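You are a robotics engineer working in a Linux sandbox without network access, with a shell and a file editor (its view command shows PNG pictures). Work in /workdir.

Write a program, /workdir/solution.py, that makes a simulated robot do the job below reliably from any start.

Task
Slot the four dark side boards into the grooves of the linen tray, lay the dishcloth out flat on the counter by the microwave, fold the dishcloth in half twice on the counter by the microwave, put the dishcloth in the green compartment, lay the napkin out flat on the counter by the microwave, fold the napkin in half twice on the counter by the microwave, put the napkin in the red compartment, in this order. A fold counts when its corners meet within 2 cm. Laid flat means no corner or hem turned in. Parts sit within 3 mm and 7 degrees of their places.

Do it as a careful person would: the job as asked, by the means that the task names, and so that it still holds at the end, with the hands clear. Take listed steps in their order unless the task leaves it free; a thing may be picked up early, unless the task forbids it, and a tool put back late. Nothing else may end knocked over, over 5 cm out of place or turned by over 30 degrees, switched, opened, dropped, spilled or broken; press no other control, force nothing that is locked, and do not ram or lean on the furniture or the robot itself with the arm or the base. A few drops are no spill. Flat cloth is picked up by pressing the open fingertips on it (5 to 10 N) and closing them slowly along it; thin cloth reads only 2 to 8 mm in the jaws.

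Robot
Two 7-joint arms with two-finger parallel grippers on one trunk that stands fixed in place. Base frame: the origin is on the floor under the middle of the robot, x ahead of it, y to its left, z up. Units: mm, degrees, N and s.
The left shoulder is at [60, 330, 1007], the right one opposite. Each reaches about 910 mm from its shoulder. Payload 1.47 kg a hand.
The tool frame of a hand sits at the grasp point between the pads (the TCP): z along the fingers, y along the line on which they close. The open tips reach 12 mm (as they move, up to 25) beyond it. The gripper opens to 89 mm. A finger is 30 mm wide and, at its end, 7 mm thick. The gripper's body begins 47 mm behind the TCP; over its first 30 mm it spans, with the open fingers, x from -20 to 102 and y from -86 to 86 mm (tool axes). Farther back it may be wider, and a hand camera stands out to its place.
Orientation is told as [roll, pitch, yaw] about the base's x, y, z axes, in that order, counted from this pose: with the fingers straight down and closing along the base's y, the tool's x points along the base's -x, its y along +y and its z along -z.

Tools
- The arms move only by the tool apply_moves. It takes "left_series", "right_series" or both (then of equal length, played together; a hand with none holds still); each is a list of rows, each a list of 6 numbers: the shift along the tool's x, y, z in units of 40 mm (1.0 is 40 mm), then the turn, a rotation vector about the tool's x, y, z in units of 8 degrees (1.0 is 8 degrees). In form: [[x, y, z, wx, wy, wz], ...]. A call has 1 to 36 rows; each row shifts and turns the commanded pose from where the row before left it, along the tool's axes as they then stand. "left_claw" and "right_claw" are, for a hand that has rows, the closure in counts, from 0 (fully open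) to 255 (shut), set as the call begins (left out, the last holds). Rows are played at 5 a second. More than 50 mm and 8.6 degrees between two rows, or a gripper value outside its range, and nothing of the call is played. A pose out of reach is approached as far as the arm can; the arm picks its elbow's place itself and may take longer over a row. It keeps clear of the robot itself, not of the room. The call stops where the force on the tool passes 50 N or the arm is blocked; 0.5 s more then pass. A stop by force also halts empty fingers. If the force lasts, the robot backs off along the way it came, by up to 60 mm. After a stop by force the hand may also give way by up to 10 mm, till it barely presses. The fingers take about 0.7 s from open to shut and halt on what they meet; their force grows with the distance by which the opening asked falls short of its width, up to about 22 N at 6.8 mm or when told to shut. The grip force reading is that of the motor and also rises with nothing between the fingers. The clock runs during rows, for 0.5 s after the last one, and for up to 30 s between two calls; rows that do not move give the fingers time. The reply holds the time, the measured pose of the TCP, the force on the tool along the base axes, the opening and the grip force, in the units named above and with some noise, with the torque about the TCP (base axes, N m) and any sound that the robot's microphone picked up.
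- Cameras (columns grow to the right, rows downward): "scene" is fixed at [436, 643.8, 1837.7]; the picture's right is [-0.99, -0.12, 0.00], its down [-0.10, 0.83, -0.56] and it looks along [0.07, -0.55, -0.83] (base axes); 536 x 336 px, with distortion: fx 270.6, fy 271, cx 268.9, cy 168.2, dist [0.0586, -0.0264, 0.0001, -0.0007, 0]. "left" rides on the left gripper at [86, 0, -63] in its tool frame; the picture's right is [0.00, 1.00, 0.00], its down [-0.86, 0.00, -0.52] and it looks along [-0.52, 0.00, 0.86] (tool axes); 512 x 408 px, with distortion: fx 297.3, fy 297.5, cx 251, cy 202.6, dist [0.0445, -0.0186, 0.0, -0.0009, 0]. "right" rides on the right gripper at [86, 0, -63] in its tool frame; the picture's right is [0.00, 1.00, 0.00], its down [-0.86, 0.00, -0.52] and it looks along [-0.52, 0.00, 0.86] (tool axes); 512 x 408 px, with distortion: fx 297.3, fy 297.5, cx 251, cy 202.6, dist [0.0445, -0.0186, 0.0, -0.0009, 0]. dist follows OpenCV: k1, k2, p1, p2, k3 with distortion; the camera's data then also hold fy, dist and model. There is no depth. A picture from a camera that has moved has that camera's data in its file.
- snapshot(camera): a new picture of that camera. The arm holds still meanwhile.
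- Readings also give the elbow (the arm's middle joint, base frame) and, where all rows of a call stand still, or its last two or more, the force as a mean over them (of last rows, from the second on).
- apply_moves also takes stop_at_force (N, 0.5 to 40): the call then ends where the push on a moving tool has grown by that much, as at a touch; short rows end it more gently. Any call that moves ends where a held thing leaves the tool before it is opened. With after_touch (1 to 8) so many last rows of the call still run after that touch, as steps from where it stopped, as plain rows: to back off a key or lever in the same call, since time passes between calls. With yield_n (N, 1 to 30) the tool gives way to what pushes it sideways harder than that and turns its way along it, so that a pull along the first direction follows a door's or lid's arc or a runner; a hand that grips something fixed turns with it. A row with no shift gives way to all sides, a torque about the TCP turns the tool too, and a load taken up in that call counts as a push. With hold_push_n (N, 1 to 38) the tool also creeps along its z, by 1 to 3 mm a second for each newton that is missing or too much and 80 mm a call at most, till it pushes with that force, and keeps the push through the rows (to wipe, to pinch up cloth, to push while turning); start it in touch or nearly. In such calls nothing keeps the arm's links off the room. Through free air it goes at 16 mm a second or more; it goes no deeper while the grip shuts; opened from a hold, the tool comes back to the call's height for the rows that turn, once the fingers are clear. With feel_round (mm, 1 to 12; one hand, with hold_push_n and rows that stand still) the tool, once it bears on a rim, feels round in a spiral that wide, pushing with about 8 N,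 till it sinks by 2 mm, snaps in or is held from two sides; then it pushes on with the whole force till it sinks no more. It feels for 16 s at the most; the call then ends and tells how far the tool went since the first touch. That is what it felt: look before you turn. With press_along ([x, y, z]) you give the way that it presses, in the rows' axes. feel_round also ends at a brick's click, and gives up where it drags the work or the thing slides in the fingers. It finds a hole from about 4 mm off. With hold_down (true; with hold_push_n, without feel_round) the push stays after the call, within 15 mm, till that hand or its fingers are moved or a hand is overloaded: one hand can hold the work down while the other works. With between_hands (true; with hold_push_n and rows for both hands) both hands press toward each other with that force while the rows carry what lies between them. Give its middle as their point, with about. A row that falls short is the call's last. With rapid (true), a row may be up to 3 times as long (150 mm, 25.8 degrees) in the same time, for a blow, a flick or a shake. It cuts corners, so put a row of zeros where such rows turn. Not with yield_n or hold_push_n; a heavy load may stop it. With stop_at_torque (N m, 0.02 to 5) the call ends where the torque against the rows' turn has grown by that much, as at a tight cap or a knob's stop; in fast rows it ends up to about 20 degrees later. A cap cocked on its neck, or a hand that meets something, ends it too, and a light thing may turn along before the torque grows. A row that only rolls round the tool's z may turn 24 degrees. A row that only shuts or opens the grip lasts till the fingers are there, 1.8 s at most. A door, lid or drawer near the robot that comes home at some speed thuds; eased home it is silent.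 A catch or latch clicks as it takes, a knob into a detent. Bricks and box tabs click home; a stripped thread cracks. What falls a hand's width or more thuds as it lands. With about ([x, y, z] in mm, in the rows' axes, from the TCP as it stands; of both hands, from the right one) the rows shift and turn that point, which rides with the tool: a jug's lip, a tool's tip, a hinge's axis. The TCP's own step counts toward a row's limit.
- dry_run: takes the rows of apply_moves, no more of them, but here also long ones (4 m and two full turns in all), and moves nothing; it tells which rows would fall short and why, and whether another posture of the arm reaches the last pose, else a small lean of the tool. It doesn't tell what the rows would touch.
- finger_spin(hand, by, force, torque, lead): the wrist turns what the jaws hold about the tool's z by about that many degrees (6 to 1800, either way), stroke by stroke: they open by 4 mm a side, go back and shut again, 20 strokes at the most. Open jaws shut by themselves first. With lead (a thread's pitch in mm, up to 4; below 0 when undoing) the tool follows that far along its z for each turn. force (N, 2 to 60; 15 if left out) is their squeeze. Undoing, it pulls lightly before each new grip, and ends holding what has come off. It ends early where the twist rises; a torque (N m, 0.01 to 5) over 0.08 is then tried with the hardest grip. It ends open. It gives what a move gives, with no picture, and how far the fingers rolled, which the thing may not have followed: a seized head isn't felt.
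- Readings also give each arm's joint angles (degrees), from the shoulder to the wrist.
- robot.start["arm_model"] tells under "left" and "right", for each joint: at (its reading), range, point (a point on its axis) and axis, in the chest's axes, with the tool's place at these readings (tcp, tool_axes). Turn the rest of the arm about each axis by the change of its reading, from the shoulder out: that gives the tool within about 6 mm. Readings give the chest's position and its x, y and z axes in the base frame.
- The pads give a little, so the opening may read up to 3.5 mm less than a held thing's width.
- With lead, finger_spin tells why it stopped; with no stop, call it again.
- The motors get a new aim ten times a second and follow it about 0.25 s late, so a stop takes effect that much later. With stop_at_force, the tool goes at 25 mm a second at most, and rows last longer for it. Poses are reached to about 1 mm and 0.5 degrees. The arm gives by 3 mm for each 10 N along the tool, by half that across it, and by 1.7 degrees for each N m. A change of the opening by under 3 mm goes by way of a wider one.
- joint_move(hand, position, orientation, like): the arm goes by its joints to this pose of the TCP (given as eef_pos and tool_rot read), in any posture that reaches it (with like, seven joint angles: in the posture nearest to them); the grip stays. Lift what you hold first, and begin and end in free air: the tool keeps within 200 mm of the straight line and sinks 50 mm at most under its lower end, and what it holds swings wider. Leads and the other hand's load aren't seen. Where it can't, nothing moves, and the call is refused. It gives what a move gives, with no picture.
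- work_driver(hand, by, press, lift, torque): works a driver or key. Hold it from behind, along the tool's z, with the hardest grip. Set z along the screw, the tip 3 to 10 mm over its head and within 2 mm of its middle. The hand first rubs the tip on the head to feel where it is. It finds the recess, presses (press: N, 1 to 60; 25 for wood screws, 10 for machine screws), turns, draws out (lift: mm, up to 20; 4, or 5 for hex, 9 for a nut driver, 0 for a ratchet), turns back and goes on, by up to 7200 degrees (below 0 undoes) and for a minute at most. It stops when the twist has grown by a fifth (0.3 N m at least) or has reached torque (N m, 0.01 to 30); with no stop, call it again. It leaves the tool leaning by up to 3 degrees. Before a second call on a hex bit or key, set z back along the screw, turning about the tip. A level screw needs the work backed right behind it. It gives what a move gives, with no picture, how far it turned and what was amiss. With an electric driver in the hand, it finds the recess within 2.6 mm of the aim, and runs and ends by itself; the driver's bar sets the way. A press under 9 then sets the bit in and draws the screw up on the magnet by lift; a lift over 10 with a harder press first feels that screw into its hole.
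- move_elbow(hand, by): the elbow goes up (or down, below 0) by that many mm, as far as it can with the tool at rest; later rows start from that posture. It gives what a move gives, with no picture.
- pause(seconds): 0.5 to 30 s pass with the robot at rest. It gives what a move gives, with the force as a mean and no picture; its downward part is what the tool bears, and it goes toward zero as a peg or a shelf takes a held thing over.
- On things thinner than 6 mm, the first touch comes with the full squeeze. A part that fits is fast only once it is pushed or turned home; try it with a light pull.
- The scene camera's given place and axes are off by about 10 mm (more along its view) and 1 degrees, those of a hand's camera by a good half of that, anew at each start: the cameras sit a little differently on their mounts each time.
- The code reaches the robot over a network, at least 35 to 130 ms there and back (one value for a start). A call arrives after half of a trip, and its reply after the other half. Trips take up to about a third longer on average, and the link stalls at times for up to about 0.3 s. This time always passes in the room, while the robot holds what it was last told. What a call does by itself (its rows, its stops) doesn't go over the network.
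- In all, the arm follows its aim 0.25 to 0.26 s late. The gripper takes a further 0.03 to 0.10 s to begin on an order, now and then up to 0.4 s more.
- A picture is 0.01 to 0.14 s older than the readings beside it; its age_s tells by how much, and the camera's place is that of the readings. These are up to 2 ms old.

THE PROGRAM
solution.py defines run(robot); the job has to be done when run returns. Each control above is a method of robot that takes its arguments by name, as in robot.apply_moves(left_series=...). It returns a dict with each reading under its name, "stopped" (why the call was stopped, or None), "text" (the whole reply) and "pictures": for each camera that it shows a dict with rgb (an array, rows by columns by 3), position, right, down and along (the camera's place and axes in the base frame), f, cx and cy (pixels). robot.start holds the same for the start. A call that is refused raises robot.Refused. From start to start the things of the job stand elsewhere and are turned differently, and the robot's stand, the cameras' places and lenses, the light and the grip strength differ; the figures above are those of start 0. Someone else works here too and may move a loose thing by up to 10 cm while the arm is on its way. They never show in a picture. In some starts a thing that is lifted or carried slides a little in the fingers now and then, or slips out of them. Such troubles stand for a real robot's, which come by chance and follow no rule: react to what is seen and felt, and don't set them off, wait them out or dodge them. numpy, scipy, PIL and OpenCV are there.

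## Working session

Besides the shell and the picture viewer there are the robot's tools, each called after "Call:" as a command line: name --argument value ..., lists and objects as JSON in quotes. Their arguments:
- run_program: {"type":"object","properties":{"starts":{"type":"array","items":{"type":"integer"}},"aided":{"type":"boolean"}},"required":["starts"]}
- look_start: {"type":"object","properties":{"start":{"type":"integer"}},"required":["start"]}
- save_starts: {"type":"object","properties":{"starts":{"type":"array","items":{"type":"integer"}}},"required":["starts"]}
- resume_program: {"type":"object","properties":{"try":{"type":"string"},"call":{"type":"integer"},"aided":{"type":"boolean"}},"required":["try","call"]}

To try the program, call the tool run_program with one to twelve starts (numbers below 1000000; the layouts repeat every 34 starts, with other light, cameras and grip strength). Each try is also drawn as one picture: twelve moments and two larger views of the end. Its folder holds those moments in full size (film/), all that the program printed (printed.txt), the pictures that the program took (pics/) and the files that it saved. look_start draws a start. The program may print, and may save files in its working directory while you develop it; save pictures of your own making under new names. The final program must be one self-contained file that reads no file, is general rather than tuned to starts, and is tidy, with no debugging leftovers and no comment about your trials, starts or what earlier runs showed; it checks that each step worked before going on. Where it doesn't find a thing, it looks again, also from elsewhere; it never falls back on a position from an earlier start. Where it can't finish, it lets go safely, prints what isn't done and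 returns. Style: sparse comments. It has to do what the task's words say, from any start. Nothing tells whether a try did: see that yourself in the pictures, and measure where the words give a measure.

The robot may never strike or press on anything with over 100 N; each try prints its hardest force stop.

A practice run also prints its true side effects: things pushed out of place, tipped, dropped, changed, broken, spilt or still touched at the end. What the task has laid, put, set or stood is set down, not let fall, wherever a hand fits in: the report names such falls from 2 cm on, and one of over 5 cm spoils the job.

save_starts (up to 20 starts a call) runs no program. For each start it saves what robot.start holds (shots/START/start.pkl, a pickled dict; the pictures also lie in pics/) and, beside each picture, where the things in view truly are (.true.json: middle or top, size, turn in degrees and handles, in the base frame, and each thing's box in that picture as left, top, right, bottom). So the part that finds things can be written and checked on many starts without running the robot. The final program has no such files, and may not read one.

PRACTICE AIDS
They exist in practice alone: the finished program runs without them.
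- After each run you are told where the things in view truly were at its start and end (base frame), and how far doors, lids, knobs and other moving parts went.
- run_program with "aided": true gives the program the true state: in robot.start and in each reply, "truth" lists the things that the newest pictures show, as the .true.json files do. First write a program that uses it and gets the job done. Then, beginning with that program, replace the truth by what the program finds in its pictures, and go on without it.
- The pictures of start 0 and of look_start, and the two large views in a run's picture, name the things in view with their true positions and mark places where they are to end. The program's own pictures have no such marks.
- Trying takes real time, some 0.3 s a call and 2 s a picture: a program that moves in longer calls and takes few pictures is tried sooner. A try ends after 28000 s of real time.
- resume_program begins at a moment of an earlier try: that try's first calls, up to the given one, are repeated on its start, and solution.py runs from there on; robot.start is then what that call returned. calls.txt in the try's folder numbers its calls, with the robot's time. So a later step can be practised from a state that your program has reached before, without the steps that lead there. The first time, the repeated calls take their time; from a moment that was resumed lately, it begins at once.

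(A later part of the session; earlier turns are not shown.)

```bash
cd /workdir && cat parts/i_linen.py parts/z_run.py
```

```text
class Linen:
    """Flattens, folds and stows one cloth on the counter to the left of the tray."""

    def __init__(self, place, colour):
        self.place, self.arms, self.colour = place, place.arms, colour
        self.fingers = Fingers(place)
        self.table = place.find_table()
        self.middle = self.table.place(170, 0)
        self.ahead, self.left = heading(self.table.yaw), heading(self.table.yaw + 90)
        self.grid = level_grid(self.table.xy, self.table.yaw, np.arange(-75.0, 545), np.arange(-255.0, 285))
        self.tried, self.laid, self.areas, self.neighbours = [], [], [], []
        self.side = CLOTH_SIDES[colour]
        self.lane = max(self.table.local(self.arms.shoulder["left"][:2])[1] - 35, -35)
        self.folds, self.smoothings, self.misses, self.creased = 0, 0, 0, False
        self.last_side = np.zeros((2, 2)), 1
        self.thickest = 3.6

    def outlines(self, view, colour):
        return cloth_outlines(view, colour, self.grid, self.place.counter + 2)

    def see(self):
        for x, y in ((120, self.lane - 35) if self.folds else (225, 0), (355, 55), (185, -85), (185, 125), (335, -85)):
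            view = self.place.overlook(self.table.place(x, y))
            outline = next(iter(self.outlines(view, self.colour)), None)
            if outline and outline.whole:
                self.neighbours = [patch for other in CLOTH_SIDES.keys() - {self.colour} for patch in self.outlines(view, other)]
                note(self, outline)  #D
                return outline
        raise Failure("it was not found")

    def spot(self, x, y):
        """A corner of the square where the cloth is to lie; x and y are signs."""
        return self.middle + CLOTH_SIDE / 2 * (x * self.ahead + y * self.left)

    def open_out(self, outline):
        """Do the most promising of the moves that the outline allows."""
        self.areas.append(outline.area / CLOTH_SIDE ** 2)
        self.recall(outline)
        options = sorted(self.options(outline), key=lambda option: -option[0])
        self.smoothings = 0
        for worth, action, details in options:
            did(action.__name__, worth, details)  #D
            before = self.tried
            self.tried = before[-4:] + [corner.xy for corner in details if isinstance(corner, Corner)]
            if action(*details):
                return
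            self.tried = before
        raise Failure("it lies out of reach")

    def recall(self, outline):
        """Trust the corners that still lie where a hand laid them, however they look now."""
        laid, self.laid = self.laid, []
        for xy, score in laid:
            corner = min(outline.corners, key=lambda corner: np.linalg.norm(corner.xy - xy))
            if np.linalg.norm(corner.xy - xy) < 40:
                corner.score = max(corner.score, 0.7 * score)
                self.laid.append((corner.xy, 0.7 * score))
        outline.corners.sort(key=lambda corner: -corner.score)

    def options(self, outline):
        """Each possible move, with the odds that it helps."""
        def fresh(corner):
            repeats = sum(np.linalg.norm(corner.xy - xy) < 15 for xy in self.tried)
            crowded = any(patch.depth(corner.xy) > -12 for patch in self.neighbours)
            return 0.3 ** (repeats + 2 * crowded)

        doubled = self.stuck(4) and self.areas[-1] < 0.6 or any(outline.oblong(self.side / 2, self.side / n) for n in (1, 2))
        for corner in outline.corners:
            odds = (corner.score + 0.02) * fresh(corner)
            if self.areas[-1] < 0.33 and not self.laid:
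                odds *= 2 ** ((outline.centre - corner.xy) @ self.ahead / 90)
            out = unit(corner.xy - outline.centre) - 0.7 * corner.inward + (self.middle - outline.centre) / 150
            x, y = np.sign(out @ self.ahead - 0.6), np.sign(out @ self.left)
            gain = (self.spot(x, y) - corner.xy) @ unit(x * self.ahead + y * self.left)
            gain = np.clip((gain * (1.5 - min(*corner.runs, 70) / 70) - 20) / 60, 0, 1)
            yield (0.25 if self.stuck(1) else 0.5) * odds * gain, self.drag, (corner, x, y)
            yield 0.02 * odds, self.drag, (corner, -y, x)
            if doubled:
                yield 3 + fresh(corner) * (2 + corner.inward @ (self.ahead - self.left)), self.shake_out, (corner,)
        for right, left in itertools.permutations(outline.corners[:7], 2):
            chord = left.xy - right.xy
            if not (175 < np.linalg.norm(chord) < self.side + 8 and -15 < bearing(chord) - self.table.yaw < 165):
                continue
            hems = outline.hem(left, right), outline.hem(right, left)
            if (hems[0] - hems[1] if max(hems) > 0.3 else cross(right.inward + left.inward, chord)) < 0:
                odds = (left.score + 0.02) * outline.adjacent(left, right) * (0.7 + 0.5 * max(hems))
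                odds = (right.score + 0.02) * (odds + 0.3 * (1 - left.score) * (self.areas[-1] > 0.38))
                yield odds * fresh(left) * fresh(right) * self.promise(left, right), self.spread, (left, right)

    def promise(self, left, right):
        """What is left to gain if these corners are the ones that the last spread laid."""
        ends, promise = self.last_side
        return promise if np.linalg.norm(ends - [left.xy, right.xy], axis=1).max() < (100 if self.stuck(1) else 45) else 1

    def stuck(self, moves):
        """Whether so many moves have opened the cloth no further."""
        return len(self.areas) > moves and max(self.areas[-moves:]) < max(self.areas[:-moves]) + 0.03

    def drag(self, corner, x, y):
        """Draw one corner low over the counter to its place."""
        out = unit(x * self.ahead + y * self.left)
        twist = np.clip(nearest(bearing(-out) - bearing(corner.inward), 0), -130, 130)
        goal = self.spot(x, y) - 36 * out
        pinch = self.fingers.easiest([Pinch.of_hem("left", corner.xy, *corner.hems(sense)) for sense in (1, -1)], goal, twist)
        if not pinch:
            return False
        self.fingers.pinch([pinch], 9)
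        start, end = pinch.raised(0), pose(goal, 16, pinch.yaw + twist)
        rise = min(55, np.linalg.norm(goal - pinch.xy) / 4)
        self.fingers.carry({"left": [shifted(0.8 * start + 0.2 * end, z=rise), shifted(end, -20 * out, rise / 5), end]}, 30, 14)
        self.fingers.let_go(["left"])
        self.laid.append((self.spot(x, y), corner.score))
        return True

    def shake_out(self, corner):
        pinches = [Pinch("left", corner.xy + 42 * corner.inward, corner.hems(sense)[0], 36) for sense in (1, -1)]
        return self.trail_out(self.fingers.easiest(pinches, self.middle, 0))

    def trail_out(self, pinch):
        """Lift the top layer alone till the rest falls open, and trail it down again."""
        if not pinch:
            return False
        self.fingers.pinch([pinch], 5)
        over, goal = self.table.place(60, -20), self.spot(0.8, -0.5)
        stages = [(pinch.xy, 120 + 12 * pinch.floor), (over, 370), (0.7 * over + 0.3 * goal, 240), (goal, 16)]
        self.fingers.carry({pinch.hand: [pose(xy, rise, pinch.yaw) for xy, rise in stages]}, 30)
        self.fingers.let_go([pinch.hand])
        self.areas = []
        return True

    def spread(self, left, right):
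        """Hold one side taut, and draw the cloth in over the counter's edge."""
        base, way = self.middle, -self.ahead
        corners = dict(zip(HANDS, (left, right)))
        bodies = [corner.hems(-SIDE[hand])[1] for hand, corner in corners.items()]
        for flips in itertools.product((-1, 1), repeat=2):
            pinches = [Pinch.of_hem(hand, corners[hand].xy, *corners[hand].hems(flip * SIDE[hand]))
                       for hand, flip in zip(HANDS, flips)]
            line = Line(pinches, [left.xy, right.xy], bodies)
            if line.sense < 0 and self.fingers.can_lay(line, base, way):
                break
        else:
            return False
        if flips != (-1, -1): log("NOTE flips", *flips)  #D
        self.fingers.pinch(line.pinches, 8)
        aloft = base + 111 * way
        line.length = min(line.length, self.side) - 8
        self.fingers.carry(line.swung(aloft, way, 80, 290), 30, 12)
        self.fingers.tauten(line, aloft, way, (0, 290), self.side + 26)
        self.fingers.carry(line.paths(base, way, [(196, 285), (196, 280), (196, 210), (81, 180), (-69, 95), (-136, 14)]),
                           [25, 2, 20, 25, 25, 20])
        self.fingers.let_go(HANDS, 26)
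        ends = np.array([base - 136 * way + line.length / 2 * SIDE[hand] * line.left(way) for hand in HANDS])
        whole_side = -12 < line.length - self.side < 25
        self.laid = list(zip(ends, (left.score, right.score))) if whole_side else []
        self.last_side = ends, self.promise(left, right) * (0.5 if whole_side else 0.1)
        self.tried = []
        return True

    def smooth(self, outline):
        """Stroke the pinched far corners flat along each of their hems, and any corner that is drawn in."""
        self.smoothings += 1
        done = False
        for corner in outline.full_corners() if self.smoothings < 4 else ():
            x, y = np.sign(self.table.local(corner) - self.table.local(outline.centre))
            ridged = x > 0 and self.smoothings < 3
            if ridged or outline.depth(corner) < -9:
                along, across = np.roll([x * self.ahead, y * self.left], self.smoothings, 0)
                did("iron", outline.depth(corner), [corner, bearing(along)])  #D
                self.fingers.splay(corner - 5 * ridged * across, unit(across + (2.2 if ridged else 1) * along))
                done = True
        return done

    def first_fold(self, outline):
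        """Pinch up the middles of the side hems, let both halves hang, and trail them down together."""
        near, far = outline.end(self.ahead), outline.end(-self.ahead)[::-1]
        ends = [outline.nearest(a + (self.side / 2 - 4) * unit(b - a)) for a, b in zip(near, far)]
        across = unit(ends[0] - ends[1])
        body, way = heading(bearing(across) - 90), -self.left
        line = Line([Pinch(hand, end - 18 * SIDE[hand] * across, body, 40) for hand, end in zip(HANDS, ends)], ends, [body] * 2)
        log("  ends", np.array(ends))  #D
        centre = self.table.place(self.side / 2 + 18, self.lane - 75)
        if body @ self.ahead < 0.9 or not self.fingers.can_lay(line, centre, way):
            return False
        self.fingers.pinch(line.pinches, 8)
        if max(map(self.arms.width, HANDS)) > self.thickest:
            self.thickest += 1
            raise Mishap("a hem is bunched in the fingers")
        self.fingers.carry(line.lifted([(0, 60), (0, 165)]), 25)
        line.length = max(line.length, self.side - 8)
        swing = line.swung(centre - 160 * way, way, 165, 165)
        trail = line.paths(centre, way, [(-160, 157), (-145, 140), (-45, 112), (5, 80), (40, 40), (55, 15)])
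        # The right hand leans, which keeps its wrist from under the left forearm.
        for paths, leans in ((swing, (0, 8, 16, 24, 30)), (trail, (30, 30, 18, 10, 3, 0))):
            paths["right"] = paths["right"] + np.outer(leans, pose((0, 0), 0, 0, self.left))
        self.fingers.carry(swing, 25, 12, rest=1)
        self.arms.sync()
        self.fingers.carry(trail, [2] + [18] * 5)
        self.fingers.let_go(HANDS, 45)
        self.part()
        self.folds, self.creased, self.areas = 1, False, []
        return True

    def press_crease(self, outline):
        """Lay the standing crease over at both ends, which draws the top layer level with the lower one."""
        x, y = self.table.local(outline.points).T
        paths = {}
        for hand, station, lean in (("left", x.max() - 22, 0), ("right", max(x.min(), 0) + 22, 16)):
            crease = y[np.abs(x - station) < 10].min()
            paths[hand] = [pose(self.table.place(station, crease + aside), rise + lean / 16,
                                self.table.yaw + 180 * SIDE[hand], lean * self.left)
                           for aside, rise in ((16, 170), (16, 70), (16, 25), (16, 14), (6, 11), (-2, 6), (-5, -0.5))]
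        self.fingers.move({"left": paths["left"][0]}, grip=0)
        self.fingers.move({hand: path[:3] for hand, path in paths.items()}, step=[90, 50, 25], grip=0, rest=1)
        self.arms.sync()
        self.fingers.move({hand: path[3:] for hand, path in paths.items()}, step=[11, 5, 5, 3], rest=2)
        for hand in HANDS: say(self.arms, hand, "crease")  #D
        self.fingers.move({hand: shifted(path[-1], z=100) for hand, path in paths.items()}, step=35)
        self.part()
        self.creased = True

    def part(self):
        arms = self.arms
        across = unit((arms.aim["left"] - arms.aim["right"])[:2])
        arms.move({hand: shifted(arms.aim[hand], 50 * SIDE[hand] * across, 40) for hand in HANDS})
        arms.move({"right": self.place.rest_pose("right")})

    def take_hem(self, outline):
        """Slide the folded cloth out over the edge, and grip all layers at both ends of its near hem."""
        if self.table.local(outline.points)[:, 0].min() < -5:
            self.fingers.slide(outline.centre, self.table.yaw, outline.centre + 50 * self.ahead)
            outline = self.see()
        left, right = outline.end(self.ahead)
        hem = Frame(*left, self.place.counter, bearing(left - right) - 90)
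        x, y = hem.local(outline.points).T
        insets = {"left": 11, "right": max(np.ptp(y[x < 25]) - 34, 95)}
        side = y[x < 25].max()
        starts = {hand: x[np.abs(side - inset - y) < 15].min() for hand, inset in insets.items()}
        edge = starts["left"] + OVERHANG + (0, 0, 3, -3)[self.misses % 4]
        log("  hem left", self.lane, 11.0, float(edge - starts["left"]), 0.0); log("  hem right", hem.yaw, insets["right"], float(edge - starts["right"]), 0.0)  #D
        self.fingers.slide(hem.place(edge + 8, side - 62), hem.yaw, self.table.place(8, self.lane - 62))
        watch(self.fingers, "slid")  #D
        corner = self.table.place(0, self.lane)
        overhangs = {hand: np.clip(edge - start, 14, 30) for hand, start in starts.items()}
        return self.lift_hem(self.fingers.scoop(corner, self.ahead, overhangs, insets), corner)

    def lift_hem(self, clamp, corner):
        """Raise the held hem and look behind it; if a layer has stayed on the counter, lay it down again."""
        depth = np.mean(list(clamp.depths.values()))
        if all(map(self.fingers.holds, HANDS)):
            self.fingers.move(clamp.paths(corner, self.ahead, [(12 - depth, 50, 22)]), step=15, rest=1)
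            view = self.arms.look("left")
            behind = level_grid(corner, self.table.yaw, np.arange(-30.0, 8), np.arange(-150.0, 5))
            stayed = (view.sample(cloth_dye(view, self.colour), behind, self.place.counter, -1) > 0).sum()
            watch(self.fingers, "lifted"); log("NOTE", stayed)  #D
            if stayed < 450:
                return clamp
            self.fingers.move(clamp.paths(corner, self.ahead, [(-depth, 26, 28), (-2 - depth, 12, 36)]), step=15)
        self.unclamp(self.ahead)
        raise Mishap("a layer was missed")

    def second_fold(self, clamp):
        """Draw the strip's lower half in over the edge, and bring the held end back over it."""
        corner, way = self.table.place(32, self.lane), self.ahead
        stages = [(-110, 120, 15), (-165, 225, 0), (-165, 220, 0), (-125, 135, 0), (-20, 95, -6),
                  (self.side - 100, 110, -6), (75, 75, -4)]
        self.fingers.carry(clamp.paths(corner, way, stages), [25, 25, 2, 20, 20, 20, 18], rest=1)
        self.arms.sync()
        watch(self.fingers, "trailed")  #D
        patches = self.outlines(self.arms.look("left"), self.colour)
        if patches:
            points = np.concatenate([patch.points for patch in patches])
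            left, right = (bounding_corner(points, -way, side * self.left) for side in (1, -1))
            mid(self, "l", left, left - corner); mid(self, "r", right, right - corner); tile(self, patches, [left, right]); keep(self, "mid")  #D
            if np.linalg.norm(left - corner) < 50:
                corner = left
                if abs((left - right) @ way) < 30:
                    way = heading(bearing(left - right) - 90)
        self.fingers.carry(clamp.paths(corner + 2 * self.left, way, [(41, 46, 27), (8, 18, 36)]), 15, rest=1)
        self.unclamp(way)
        self.folds = 2

    def unclamp(self, way, gape=26, sweep=(18, 9)):
        """Open the hands, and let the upper fingers sweep the hem down as they leave."""
        arms = self.arms
        watch(self.fingers, "laid")  #D
        arms.grip(HANDS, gape)
        arms.move({hand: [shifted(arms.aim[hand], -back * way, up) for back, up in (sweep, (sweep[0] + 7, 35), (0, 120))]
                   for hand in HANDS}, step=[8, 12, 40])
        self.part()

    def stow(self, clamp):
        """Carry the folded cloth by all four hems, and trail it down into its compartment."""
        arms, tray = self.arms, self.place.tray
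        way = heading(tray.yaw)
        corner = tray.mark(self.colour) - 66 * way + (self.side / 4 - 2) * heading(tray.yaw + 90)
        self.fingers.carry(clamp.paths(arms.aim["left"][:2] + clamp.insets["left"] * self.left, self.ahead, [(40, 190, 0)]))
        self.fingers.carry(clamp.paths(corner, way, [(40, 231, 0), (115, 176, 0), (115, 168, 0)]), [25, 20, 2])
        arms.sync()
        self.fingers.carry(clamp.paths(corner, way, [(115, 126, 6), (85, 112, 12), (35, 78, 18), (3, 49, 20)]), 15)
        self.unclamp(way, 20, (30, 4))

    def stowed(self):
        """Whether the cloth lies folded within its compartment; if it lies there badly, bring it back to the counter."""
        arms, tray = self.arms, self.place.tray
        mark = tray.mark(self.colour)
        arms.move({"left": arms.viewpoint("left", np.r_[mark, tray.z], 320, 130, (16, -20))}, grip=OPEN, rest=1)
        around = level_grid(mark, tray.yaw, np.arange(-125.0, 125), np.arange(-115.0, 115))
        outline = next(iter(cloth_outlines(arms.look("left"), self.colour, around, tray.z + 6)), None)
        if outline is None or outline.area < 6000:
            return False
        log("NOTE in", float(outline.fullness()), round(np.abs(tray.local(outline.points) - tray.local(mark)).max()))  #D
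        if _S.pop("redo", 0): final(self); outline.area /= 2  #D
        if outline.fullness() > 0.82 and np.abs(tray.local(outline.points) - tray.local(mark)).max() < 100:
            return True
        pinches = [Pinch("left", outline.centre, heading(turn), 36, floor=TRAY_FLOOR) for turn in (40, 90)]
        self.trail_out(self.fingers.easiest(pinches, self.middle, 0))
        return False

    def recover(self):
        """Lay down whatever is still held, and clear the hands."""
        arms = self.arms
        arms.sync()
        holding = [hand for hand in HANDS if self.fingers.holds(hand) and arms.aim[hand][2] > self.place.counter + 75]
        idle = [hand for hand in HANDS if hand not in holding and arms.aim[hand][2] < self.place.counter + 200]
        if idle:
            self.fingers.let_go(idle, 70)
        if len(holding) == 1:
            arms.move({OTHER[holding[0]]: self.place.rest_pose(OTHER[holding[0]])}, step=45)
        if holding:
            shift = self.spot(-0.6, -0.2) - np.mean([arms.aim[hand][:2] for hand in holding], axis=0)
            arms.move({hand: [pose(arms.aim[hand][:2] + shift + along * self.ahead, self.place.counter + rise, arms.aim[hand][3], arms.aim[hand][4:])
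                              for along, rise in ((60, 220), (0, 50))] for hand in holding}, step=25)
            self.fingers.let_go(holding, 70)
        self.part()

    def work(self):
        for _ in range(60):
            outline = self.see()
            if self.folds and not outline.oblong(self.side / 2, self.side / self.folds):
                self.folds = 0
            try:
                if self.folds == 1 and not self.creased:
                    self.press_crease(outline)
                elif self.folds and (self.misses > 4 if self.misses else outline.fullness() < 0.925):
                    log("NOTE untidy", float(outline.fullness()))  #D
                    self.folds = 0
                elif self.folds == 1:
                    self.second_fold(self.take_hem(outline))
                elif self.folds == 2:
                    self.place.relocate_tray("right", 1)
                    self.stow(self.take_hem(outline))
                    if self.stowed():
                        return
                elif not (outline.square(self.side, 26) and self.smooth(outline)
                          or outline.flat(self.side) and self.first_fold(outline)):
                    self.open_out(outline)
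                self.misses = 0
            except Mishap as mishap:
                log("MISHAP", mishap)  #D
                self.misses += 1
                self.recover()
        raise Failure("it could not be laid flat and folded")


def run(robot):
    place = Workplace(robot)
    jobs = [("slot the side boards into the tray", Joiner),
            ("flatten, fold and stow the dishcloth", functools.partial(Linen, colour="green")),
            ("flatten, fold and stow the napkin", functools.partial(Linen, colour="red"))]
    troubles = Failure, Mishap, robot.Refused
    worker = None
    try:
        place.survey()
        while jobs:
            worker = jobs[0][1](place)
            worker.work()
            del jobs[0]
    except troubles as trouble:
        print("Not done (%s): %s." % (trouble, "; ".join(name for name, _ in jobs)))
        if worker:
            with contextlib.suppress(*troubles):
                worker.recover()
    place.arms.move({hand: place.rest_pose(hand) for hand in HANDS}, step=60)
```

```bash
cd /workdir && cat parts/a_core.py parts/b_tray.py
```

```text
"""Build the linen tray, then flatten, fold and stow the dishcloth and the napkin."""
import contextlib
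import functools
import itertools

import cv2
import numpy as np
from scipy import ndimage
from scipy.optimize import least_squares
from scipy.spatial.transform import Rotation
from scipy.special import expit

HANDS = ("left", "right")
SIDE = {"left": 1, "right": -1}
OTHER = {"left": "right", "right": "left"}
FINGERS_DOWN = np.diag([-1.0, 1.0, -1.0])
OPEN = 88.7
TIP = 24.5
WRIST_BACK, WRIST_ASIDE, ARM_SPAN = 247.0, 76.0, 636.0

DISC_GAP, DISC_RADIUS, TRAY_FLOOR = 194.0, 30.0, 16.0
GREEN_DISC_TINTS = -0.5, -0.5
BOARD_LENGTH, BOARD_THICK, BOARD_HEIGHT, BOARD_TOP = 180.0, 6.0, 54.0, 59.0
TRAY_HALF = np.array([102.0, 203.0])
CLOTH_SIDES = {"green": 284.0, "red": 296.0}
CLOTH_SIDE, BITE, OVERHANG = 290.0, 33.0, 20.0
GROOVES = [(95, -98, 90), (95, 98, 90), (-2, 194, 0), (-2, -194, 0)]


class Failure(Exception):
    """A step that cannot be completed."""


class Mishap(Exception):
    """A move that went wrong and can be tried again."""


def unit(v):
    return np.asarray(v, float) / max(np.linalg.norm(v), 1e-9)


def heading(degrees):
    return np.array([np.cos(np.radians(degrees)), np.sin(np.radians(degrees))])


def bearing(v):
    return np.degrees(np.arctan2(v[1], v[0]))


def nearest(angle, to, period=360):
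    return to + (angle - to + period / 2) % period - period / 2


def pose(xy, z, yaw, lean=(0, 0)):
    """TCP place, unwrapped yaw, and the level direction in which the fingers lean (degrees)."""
    return np.array([xy[0], xy[1], z, yaw, lean[0], lean[1]], float)


def shifted(p, xy=(0, 0), z=0.0):
    return p + pose(xy, z, 0)


def lean_matrix(lean):
    return Rotation.from_rotvec([lean[1], -lean[0], 0], degrees=True).as_matrix()


def axes(p):
    return lean_matrix(p[4:]) @ Rotation.from_euler("z", p[3], degrees=True).as_matrix() @ FINGERS_DOWN


def pose_of(place, frame, near_yaw):
    z = frame[:, 2]
    lean = np.degrees(np.arctan2(np.hypot(z[0], z[1]), -z[2])) * unit(z[:2])
    spin = lean_matrix(lean).T @ frame @ FINGERS_DOWN
    return pose(place, place[2], nearest(bearing(spin[:, 0]), near_yaw), lean)


def row_between(a, b):
    frame = axes(a)
    turn = Rotation.from_matrix(frame.T @ axes(b)).as_rotvec(degrees=True)
    return np.r_[frame.T @ (b[:3] - a[:3]) / 40, turn / 8].tolist()


class View:
    """A picture with its camera; mount corrects the given place and axes, in the camera's frame, and cast its colours."""

    def __init__(self, picture, mount=(0,) * 6, cast=(0, 0)):
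        self.picture, self.cast = picture, cast
        self.rgb = picture["rgb"]
        given = Rotation.from_matrix(np.array([picture[k] for k in ("right", "down", "along")]).T)
        self.origin = np.array(picture["position"]) + given.apply(mount[:3])
        self.frame = (given * Rotation.from_rotvec(mount[3:], degrees=True)).as_matrix()
        self.lens = np.array([[picture["f"], 0, picture["cx"]],
                              [0, picture.get("fy", picture["f"]), picture["cy"]], [0, 0, 1]])
        self.dist = np.array(picture.get("dist", np.zeros(5)), float)

    def rays(self, pixels):
        flat = cv2.undistortPoints(np.asarray(pixels, float).reshape(-1, 1, 2), self.lens, self.dist)[:, 0]
        return np.c_[flat, np.ones(len(flat))] @ self.frame.T

    def on_level(self, pixels, z):
        rays = self.rays(pixels)
        return self.origin[:2] + rays[:, :2] * ((z - self.origin[2]) / np.minimum(rays[:, 2:], -1e-3))

    def project(self, points):
        local = (np.asarray(points, float) - self.origin) @ self.frame
        depth = np.maximum(local[..., 2], 1e-3)
        x, y = local[..., 0] / depth, local[..., 1] / depth
        r = np.minimum(x * x + y * y, 2.0)
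        k1, k2, p1, p2, k3 = self.dist
        gain = 1 + r * (k1 + r * (k2 + r * k3))
        x, y = np.clip(x, -3, 3), np.clip(y, -3, 3)
        u = x * gain + 2 * p1 * x * y + p2 * (r + 2 * x * x)
        v = y * gain + 2 * p2 * x * y + p1 * (r + 2 * y * y)
        return np.stack([u, v], -1) * np.diag(self.lens)[:2] + self.lens[:2, 2]

    def sample(self, image, xy, z, outside=0):
        """Values of an image at the level places xy (rows by columns by 2)."""
        pixels = self.project(np.dstack([xy, np.broadcast_to(z, xy.shape[:2])])).astype(np.float32)
        return cv2.remap(image, pixels, None, cv2.INTER_LINEAR, borderValue=outside)

    def tints(self):
        """Log ratios of red and of blue to green."""
        light = np.log(cv2.GaussianBlur(self.rgb.astype(np.float32), (0, 0), 0.6) + 6)
        return [light[..., channel] - light[..., 1] - cast for channel, cast in zip((0, 2), self.cast)]


class Arms:
    """Moves the hands through absolute poses and keeps the latest readings."""

    def __init__(self, robot):
        self.robot = robot
        self.reading = robot.start
        self.mount = {hand: np.zeros(6) for hand in HANDS}
        self.cast = {hand: (0, 0) for hand in HANDS}
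        chest = np.array(robot.start["chest position"])
        self.shoulder = {hand: chest + robot.start["arm_model"][hand]["point"][0] for hand in HANDS}
        self.aim = {hand: self.measured(hand) for hand in HANDS}
        self.opening = {hand: self.width(hand) for hand in HANDS}

    def measured(self, hand):
        place = self.reading[hand + "_eef_pos"]
        turn = Rotation.from_euler("xyz", self.reading[hand + "_tool_rot"], degrees=True)
        wound = SIDE[hand] * (self.reading[hand + "_joint angles"][6] + 180)
        return pose_of(place, turn.as_matrix() @ FINGERS_DOWN, bearing(self.outward(hand, place)) + wound)

    def sync(self, hands=HANDS):
        """Count the next moves from where the hands really are."""
        self.aim.update({hand: self.measured(hand) for hand in hands})

    def width(self, hand):
        return self.reading[hand + "_grip_width"]

    def force(self, hand):
        return np.array(self.reading[hand + "_force"])

    def span(self, hand, p):
        """Distance from the shoulder to the wrist that the pose needs."""
        z = axes(p)[:, 2]
        arm = p[:3] - WRIST_BACK * z - self.shoulder[hand]
        return np.hypot(arm @ z, np.linalg.norm(arm - (arm @ z) * z) - WRIST_ASIDE)

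    def outward(self, hand, xy):
        return unit(xy[:2] - self.shoulder[hand][:2])

    def reaching(self, hand, p, way=None, most=70):
        """The pose with the least added lean that brings it within reach."""
        if self.span(hand, p) <= ARM_SPAN:
            return p
        way = self.outward(hand, p) if way is None else way
        options = [p + pose((0, 0), 0, 0, way * lean) for lean in range(max(0, int(most - np.linalg.norm(p[4:]))) + 1)]
        return min(options, key=lambda q: max(self.span(hand, q), ARM_SPAN))

    def move(self, paths, step=100, turn=22, grip=None, rest=0, **options):
        """Play the hands' waypoints together; returns why it stopped early, or None."""
        paths = {hand: [self.reaching(hand, p) for p in np.atleast_2d(path)] for hand, path in paths.items()}
        tracks = {hand: [self.aim[hand]] for hand in paths}
        for leg in range(max(map(len, paths.values()))):
            goals = {hand: path[min(leg, len(path) - 1)] for hand, path in paths.items()}
            gaps = np.array([goals[hand] - tracks[hand][-1] for hand in paths])
            shift = np.linalg.norm(gaps[:, :3], axis=1).max() / (step[leg] if np.ndim(step) else step)
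            swing = (np.abs(gaps[:, 3]) + np.linalg.norm(gaps[:, 4:], axis=1)).max() / turn
            count = int(np.ceil(max(shift, swing, 0.5)))
            for hand in paths:
                tracks[hand] += list(np.linspace(tracks[hand][-1], goals[hand], count + 1)[1:])
        for hand, track in tracks.items():
            track += [track[-1]] * rest
            if grip is not None:
                self.opening[hand] = grip
                options[hand + "_claw"] = int(np.clip(round(255 * (1 - grip / OPEN)), 0, 255))
        done, rows = 0, len(track) - 1
        while done < rows:
            parts = {hand: [self.aim[hand]] + track[done + 1:done + 37] for hand, track in tracks.items()}
            stopped = self.play(parts, options)
            if not stopped:
                done += 36
            elif "left the tool" in stopped and all(self.opening[hand] for hand in parts):
                done += max(1, np.argmin(sum(np.linalg.norm(part[1:] - self.aim[hand], axis=1)
                                             for hand, part in parts.items())))
            else:
                return stopped
        return None

    def play(self, tracks, options):
        series = {hand + "_series": [row_between(a, b) for a, b in zip(track, track[1:])]
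                  for hand, track in tracks.items()}
        rows = np.concatenate(list(series.values()))
        if np.linalg.norm(rows[:, :3], axis=1).max() > 1.24 or np.linalg.norm(rows[:, 3:], axis=1).max() > 1.06:
            series["rapid"] = True
        try:
            self.reading = self.robot.apply_moves(**series, **options)
        except self.robot.Refused as refusal:
            log("STOP", refusal)  #D
            return str(refusal)
        stopped = self.reading["stopped"]
        for hand, track in tracks.items():
            now = self.measured(hand)
            gap = np.linalg.norm(now - track[-1]) - 1.2 * np.linalg.norm(self.force(hand))
            if gap > 12 and not self.reading["stopped"]: say(self, hand, "SHORT %s" % track[-1].round().tolist())  #D
            self.aim[hand] = now if gap > 12 or self.reading["stopped"] else track[-1]
            if gap > 30 and not stopped:
                stopped = "the %s hand fell short" % hand
        if stopped and "as was asked" not in stopped: log("STOP", self.reading["clock"], stopped)  #D
        return stopped

    def grip(self, hands, opening, rest=0):
        return self.move({hand: self.aim[hand] for hand in hands}, grip=opening, rest=rest)

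    def untwist(self, hand):
        """Bring an elbow that has wandered sideways back over the arm."""
        joints = self.reading[hand + "_joint angles"]
        if abs(joints[2]) > 30 or joints[5] < 0:
            with contextlib.suppress(self.robot.Refused):
                self.reading = self.robot.joint_move(
                    hand=hand, position=self.reading[hand + "_eef_pos"], orientation=self.reading[hand + "_tool_rot"],
                    like=[0, 0, 0, 90, 0, 90, joints[6]])
                self.aim[hand] = self.measured(hand)
            say(self, hand, "untwisted %s" % [round(q) for q in joints])  #D

    def settle(self, hand, goal, point, within=0.3):
        """Nudge the hand until a point that rides with it is level with where the goal would put it."""
        local = axes(goal).T @ (point - goal[:3])
        for _ in range(4):
            now = self.measured(hand)
            gap = (point - now[:3] - axes(now) @ local)[:2]
            if np.linalg.norm(gap) < within:
                break
            self.move({hand: shifted(self.aim[hand], gap)})

    def look(self, camera):
        return dbg_look(self, camera)  #D
        return View(self.robot.snapshot(camera=camera)["pictures"][camera], self.mount[camera], self.cast[camera])

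    def viewpoint(self, hand, target, distance, yaw, lean, right=0.0, down=-0.15):
        """A reachable pose that shows the target above the fingers in the hand's picture."""
        start = View(self.robot.start["pictures"][hand])
        turn = Rotation.from_euler("xyz", self.robot.start[hand + "_tool_rot"], degrees=True)
        tool = turn.as_matrix() @ FINGERS_DOWN
        sight = tool.T @ (start.origin - self.robot.start[hand + "_eef_pos"]
                          + distance * start.frame @ unit([right, down, 1]))
        options = []
        for extra in range(0, 41, 2):
            p = pose((0, 0), 0, yaw, lean + extra * self.outward(hand, target))
            p[:3] = target - axes(p) @ sight
            options.append(p)
        return min(options, key=lambda q: max(self.span(hand, q), ARM_SPAN - 15))


def sharp_edge(view, points, normals, reach):
    """Slide pixels along their normals to where the colour is halfway between its two sides."""
    offsets = np.linspace(-reach, reach, 21)
    taps = (points[:, None] + offsets[:, None] * normals[:, None]).astype(np.float32)
    profile = cv2.remap(view.rgb.astype(np.float32), taps, None, cv2.INTER_LINEAR)
    inner, outer = profile[:, :2].mean(1, keepdims=True), profile[:, -2:].mean(1, keepdims=True)
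    share = ((profile - inner) * (outer - inner)).sum(2) / (((outer - inner) ** 2).sum(2) + 1e-6)
    beyond = np.clip(2 * share - 0.5, 0, 1).sum(1)
    return points + normals * ((len(offsets) / 2 - beyond) * (offsets[1] - offsets[0]))[:, None]


def disc_outlines(view):
    """Outlines of the round green and red marks that lie on light wood."""
    red, blue = view.tints()
    wood = (red > 0.05) & (red < 0.55) & (blue < -0.18)
    found = {"green": [], "red": []}
    for colour, level in (("green", -0.12 - red), ("red", red - 0.66), ("red", red - 0.42)):
        fine = cv2.resize(level, None, fx=3, fy=3, interpolation=cv2.INTER_LINEAR) > 0
        for contour in cv2.findContours(fine.astype(np.uint8), cv2.RETR_LIST, cv2.CHAIN_APPROX_NONE)[0]:
            if len(contour) < 40:
                continue
            outline = (contour[:, 0] - 1) / 3.0
            centre, size, angle = cv2.fitEllipse(outline.astype(np.float32))
            if not min(size) > max(3, 0.3 * max(size)):
                continue
            frame = np.array([heading(angle), heading(angle + 90)])
            roundness = np.abs(np.linalg.norm(2 * (outline - centre) @ frame.T / size, axis=1) - 1).max()
            spokes = heading(np.arange(0, 360, 10)).T * size / 2 @ frame
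            ring = np.rint(centre + spokes * (1.05 + 7 / min(size))).astype(int)
            inside = (ring >= 0).all() and (ring < red.shape[::-1]).all()
            if roundness < 0.02 + 3 / min(size) and inside and wood[ring[:, 1], ring[:, 0]].mean() > 0.7:
                normals = spokes / np.linalg.norm(spokes, axis=1, keepdims=True)
                found[colour].append(sharp_edge(view, centre + spokes, normals, min(4, min(size) / 3)))
    return found


def locate_marks(view):
    """Rough places of the two marks from one picture, by their known size and spacing."""
    found = disc_outlines(view)
    for outlines in itertools.product(found["green"], found["red"]):
        rims = [view.on_level(outline, view.origin[2] - 1) - view.origin[:2] for outline in outlines]
        circles = [cv2.minEnclosingCircle((1000 * rim).astype(np.float32)) for rim in rims]
        centres = np.array([centre for centre, _ in circles]) / 1000
        drop = DISC_GAP / np.linalg.norm(centres[1] - centres[0])
        if all(abs(radius / 1000 * drop / DISC_RADIUS - 1) < 0.25 for _, radius in circles):
            return view.origin + drop * np.c_[centres, [-1, -1]]
    return None


class Frame:
    """A level frame."""

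    def __init__(self, x, y, z, yaw):
        self.xy, self.z, self.yaw = np.array([x, y]), z, yaw

    def place(self, x, y):
        return self.xy + x * heading(self.yaw) + y * heading(self.yaw + 90)

    def local(self, xy):
        return (xy - self.xy) @ np.array([heading(self.yaw), heading(self.yaw + 90)]).T


class Tray(Frame):
    """The tray's frame: midway between the marks, y toward the red one, z on its floor."""

    @classmethod
    def from_marks(cls, marks):
        return cls(*marks.mean(0), bearing(marks[1] - marks[0]) - 90)

    def mark(self, colour):
        return self.place(0, DISC_GAP / 2 * (1 if colour == "red" else -1))

    def sightings(self, view):
        """The marks that the picture shows about where they are expected."""
        seen = {}
        for colour, outlines in disc_outlines(view).items():
            for outline in outlines:
                rim = view.on_level(outline, self.z)
                radius = np.linalg.norm(rim - rim.mean(0), axis=1).mean()
                if np.linalg.norm(rim.mean(0) - self.mark(colour)) < 120 and abs(radius - DISC_RADIUS) < 8:
                    seen[colour] = (view.picture, colour, outline)
        return list(seen.values())


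def colour_cast(sightings):
    """By how much the light and the camera shift the green mark's tints."""
    tints = []
    for picture, colour, outline in sightings:
        if colour == "green":
            columns, rows = ((outline + outline.mean(0)) / 2).astype(int).T
            tints.append([tint[rows, columns] for tint in View(picture).tints()])
    return (np.median(tints, axis=(0, 2)) - GREEN_DISC_TINTS).tolist()


def fit_tray(sightings, tray, mount, free_mount):
    """Fit the tray, and with free_mount the camera's mount and the tray's height, to the marks' outlines."""
    def unpack(v):
        return Tray(v[0], v[1], v[5] if free_mount else tray.z, v[2]), (v[6:] if free_mount else mount)

    def misfit(v):
        guess, seat = unpack(v)
        errors = [seat * [0.1, 0.1, 0.1, 1, 1, 1], [0.05 * (guess.yaw - tray.yaw)]]
        for picture, colour, outline in sightings:
            rim = View(picture, seat).on_level(outline, guess.z)
            errors.append(np.linalg.norm(rim - guess.mark(colour), axis=1) - v[3 + (colour == "red")])
        return np.concatenate(errors)

    first = [*tray.xy, tray.yaw, DISC_RADIUS, DISC_RADIUS] + ([tray.z, *mount] if free_mount else [])
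    fit = least_squares(misfit, first)
    return (*unpack(fit.x), np.sqrt(np.mean(fit.fun[7:] ** 2)))
```

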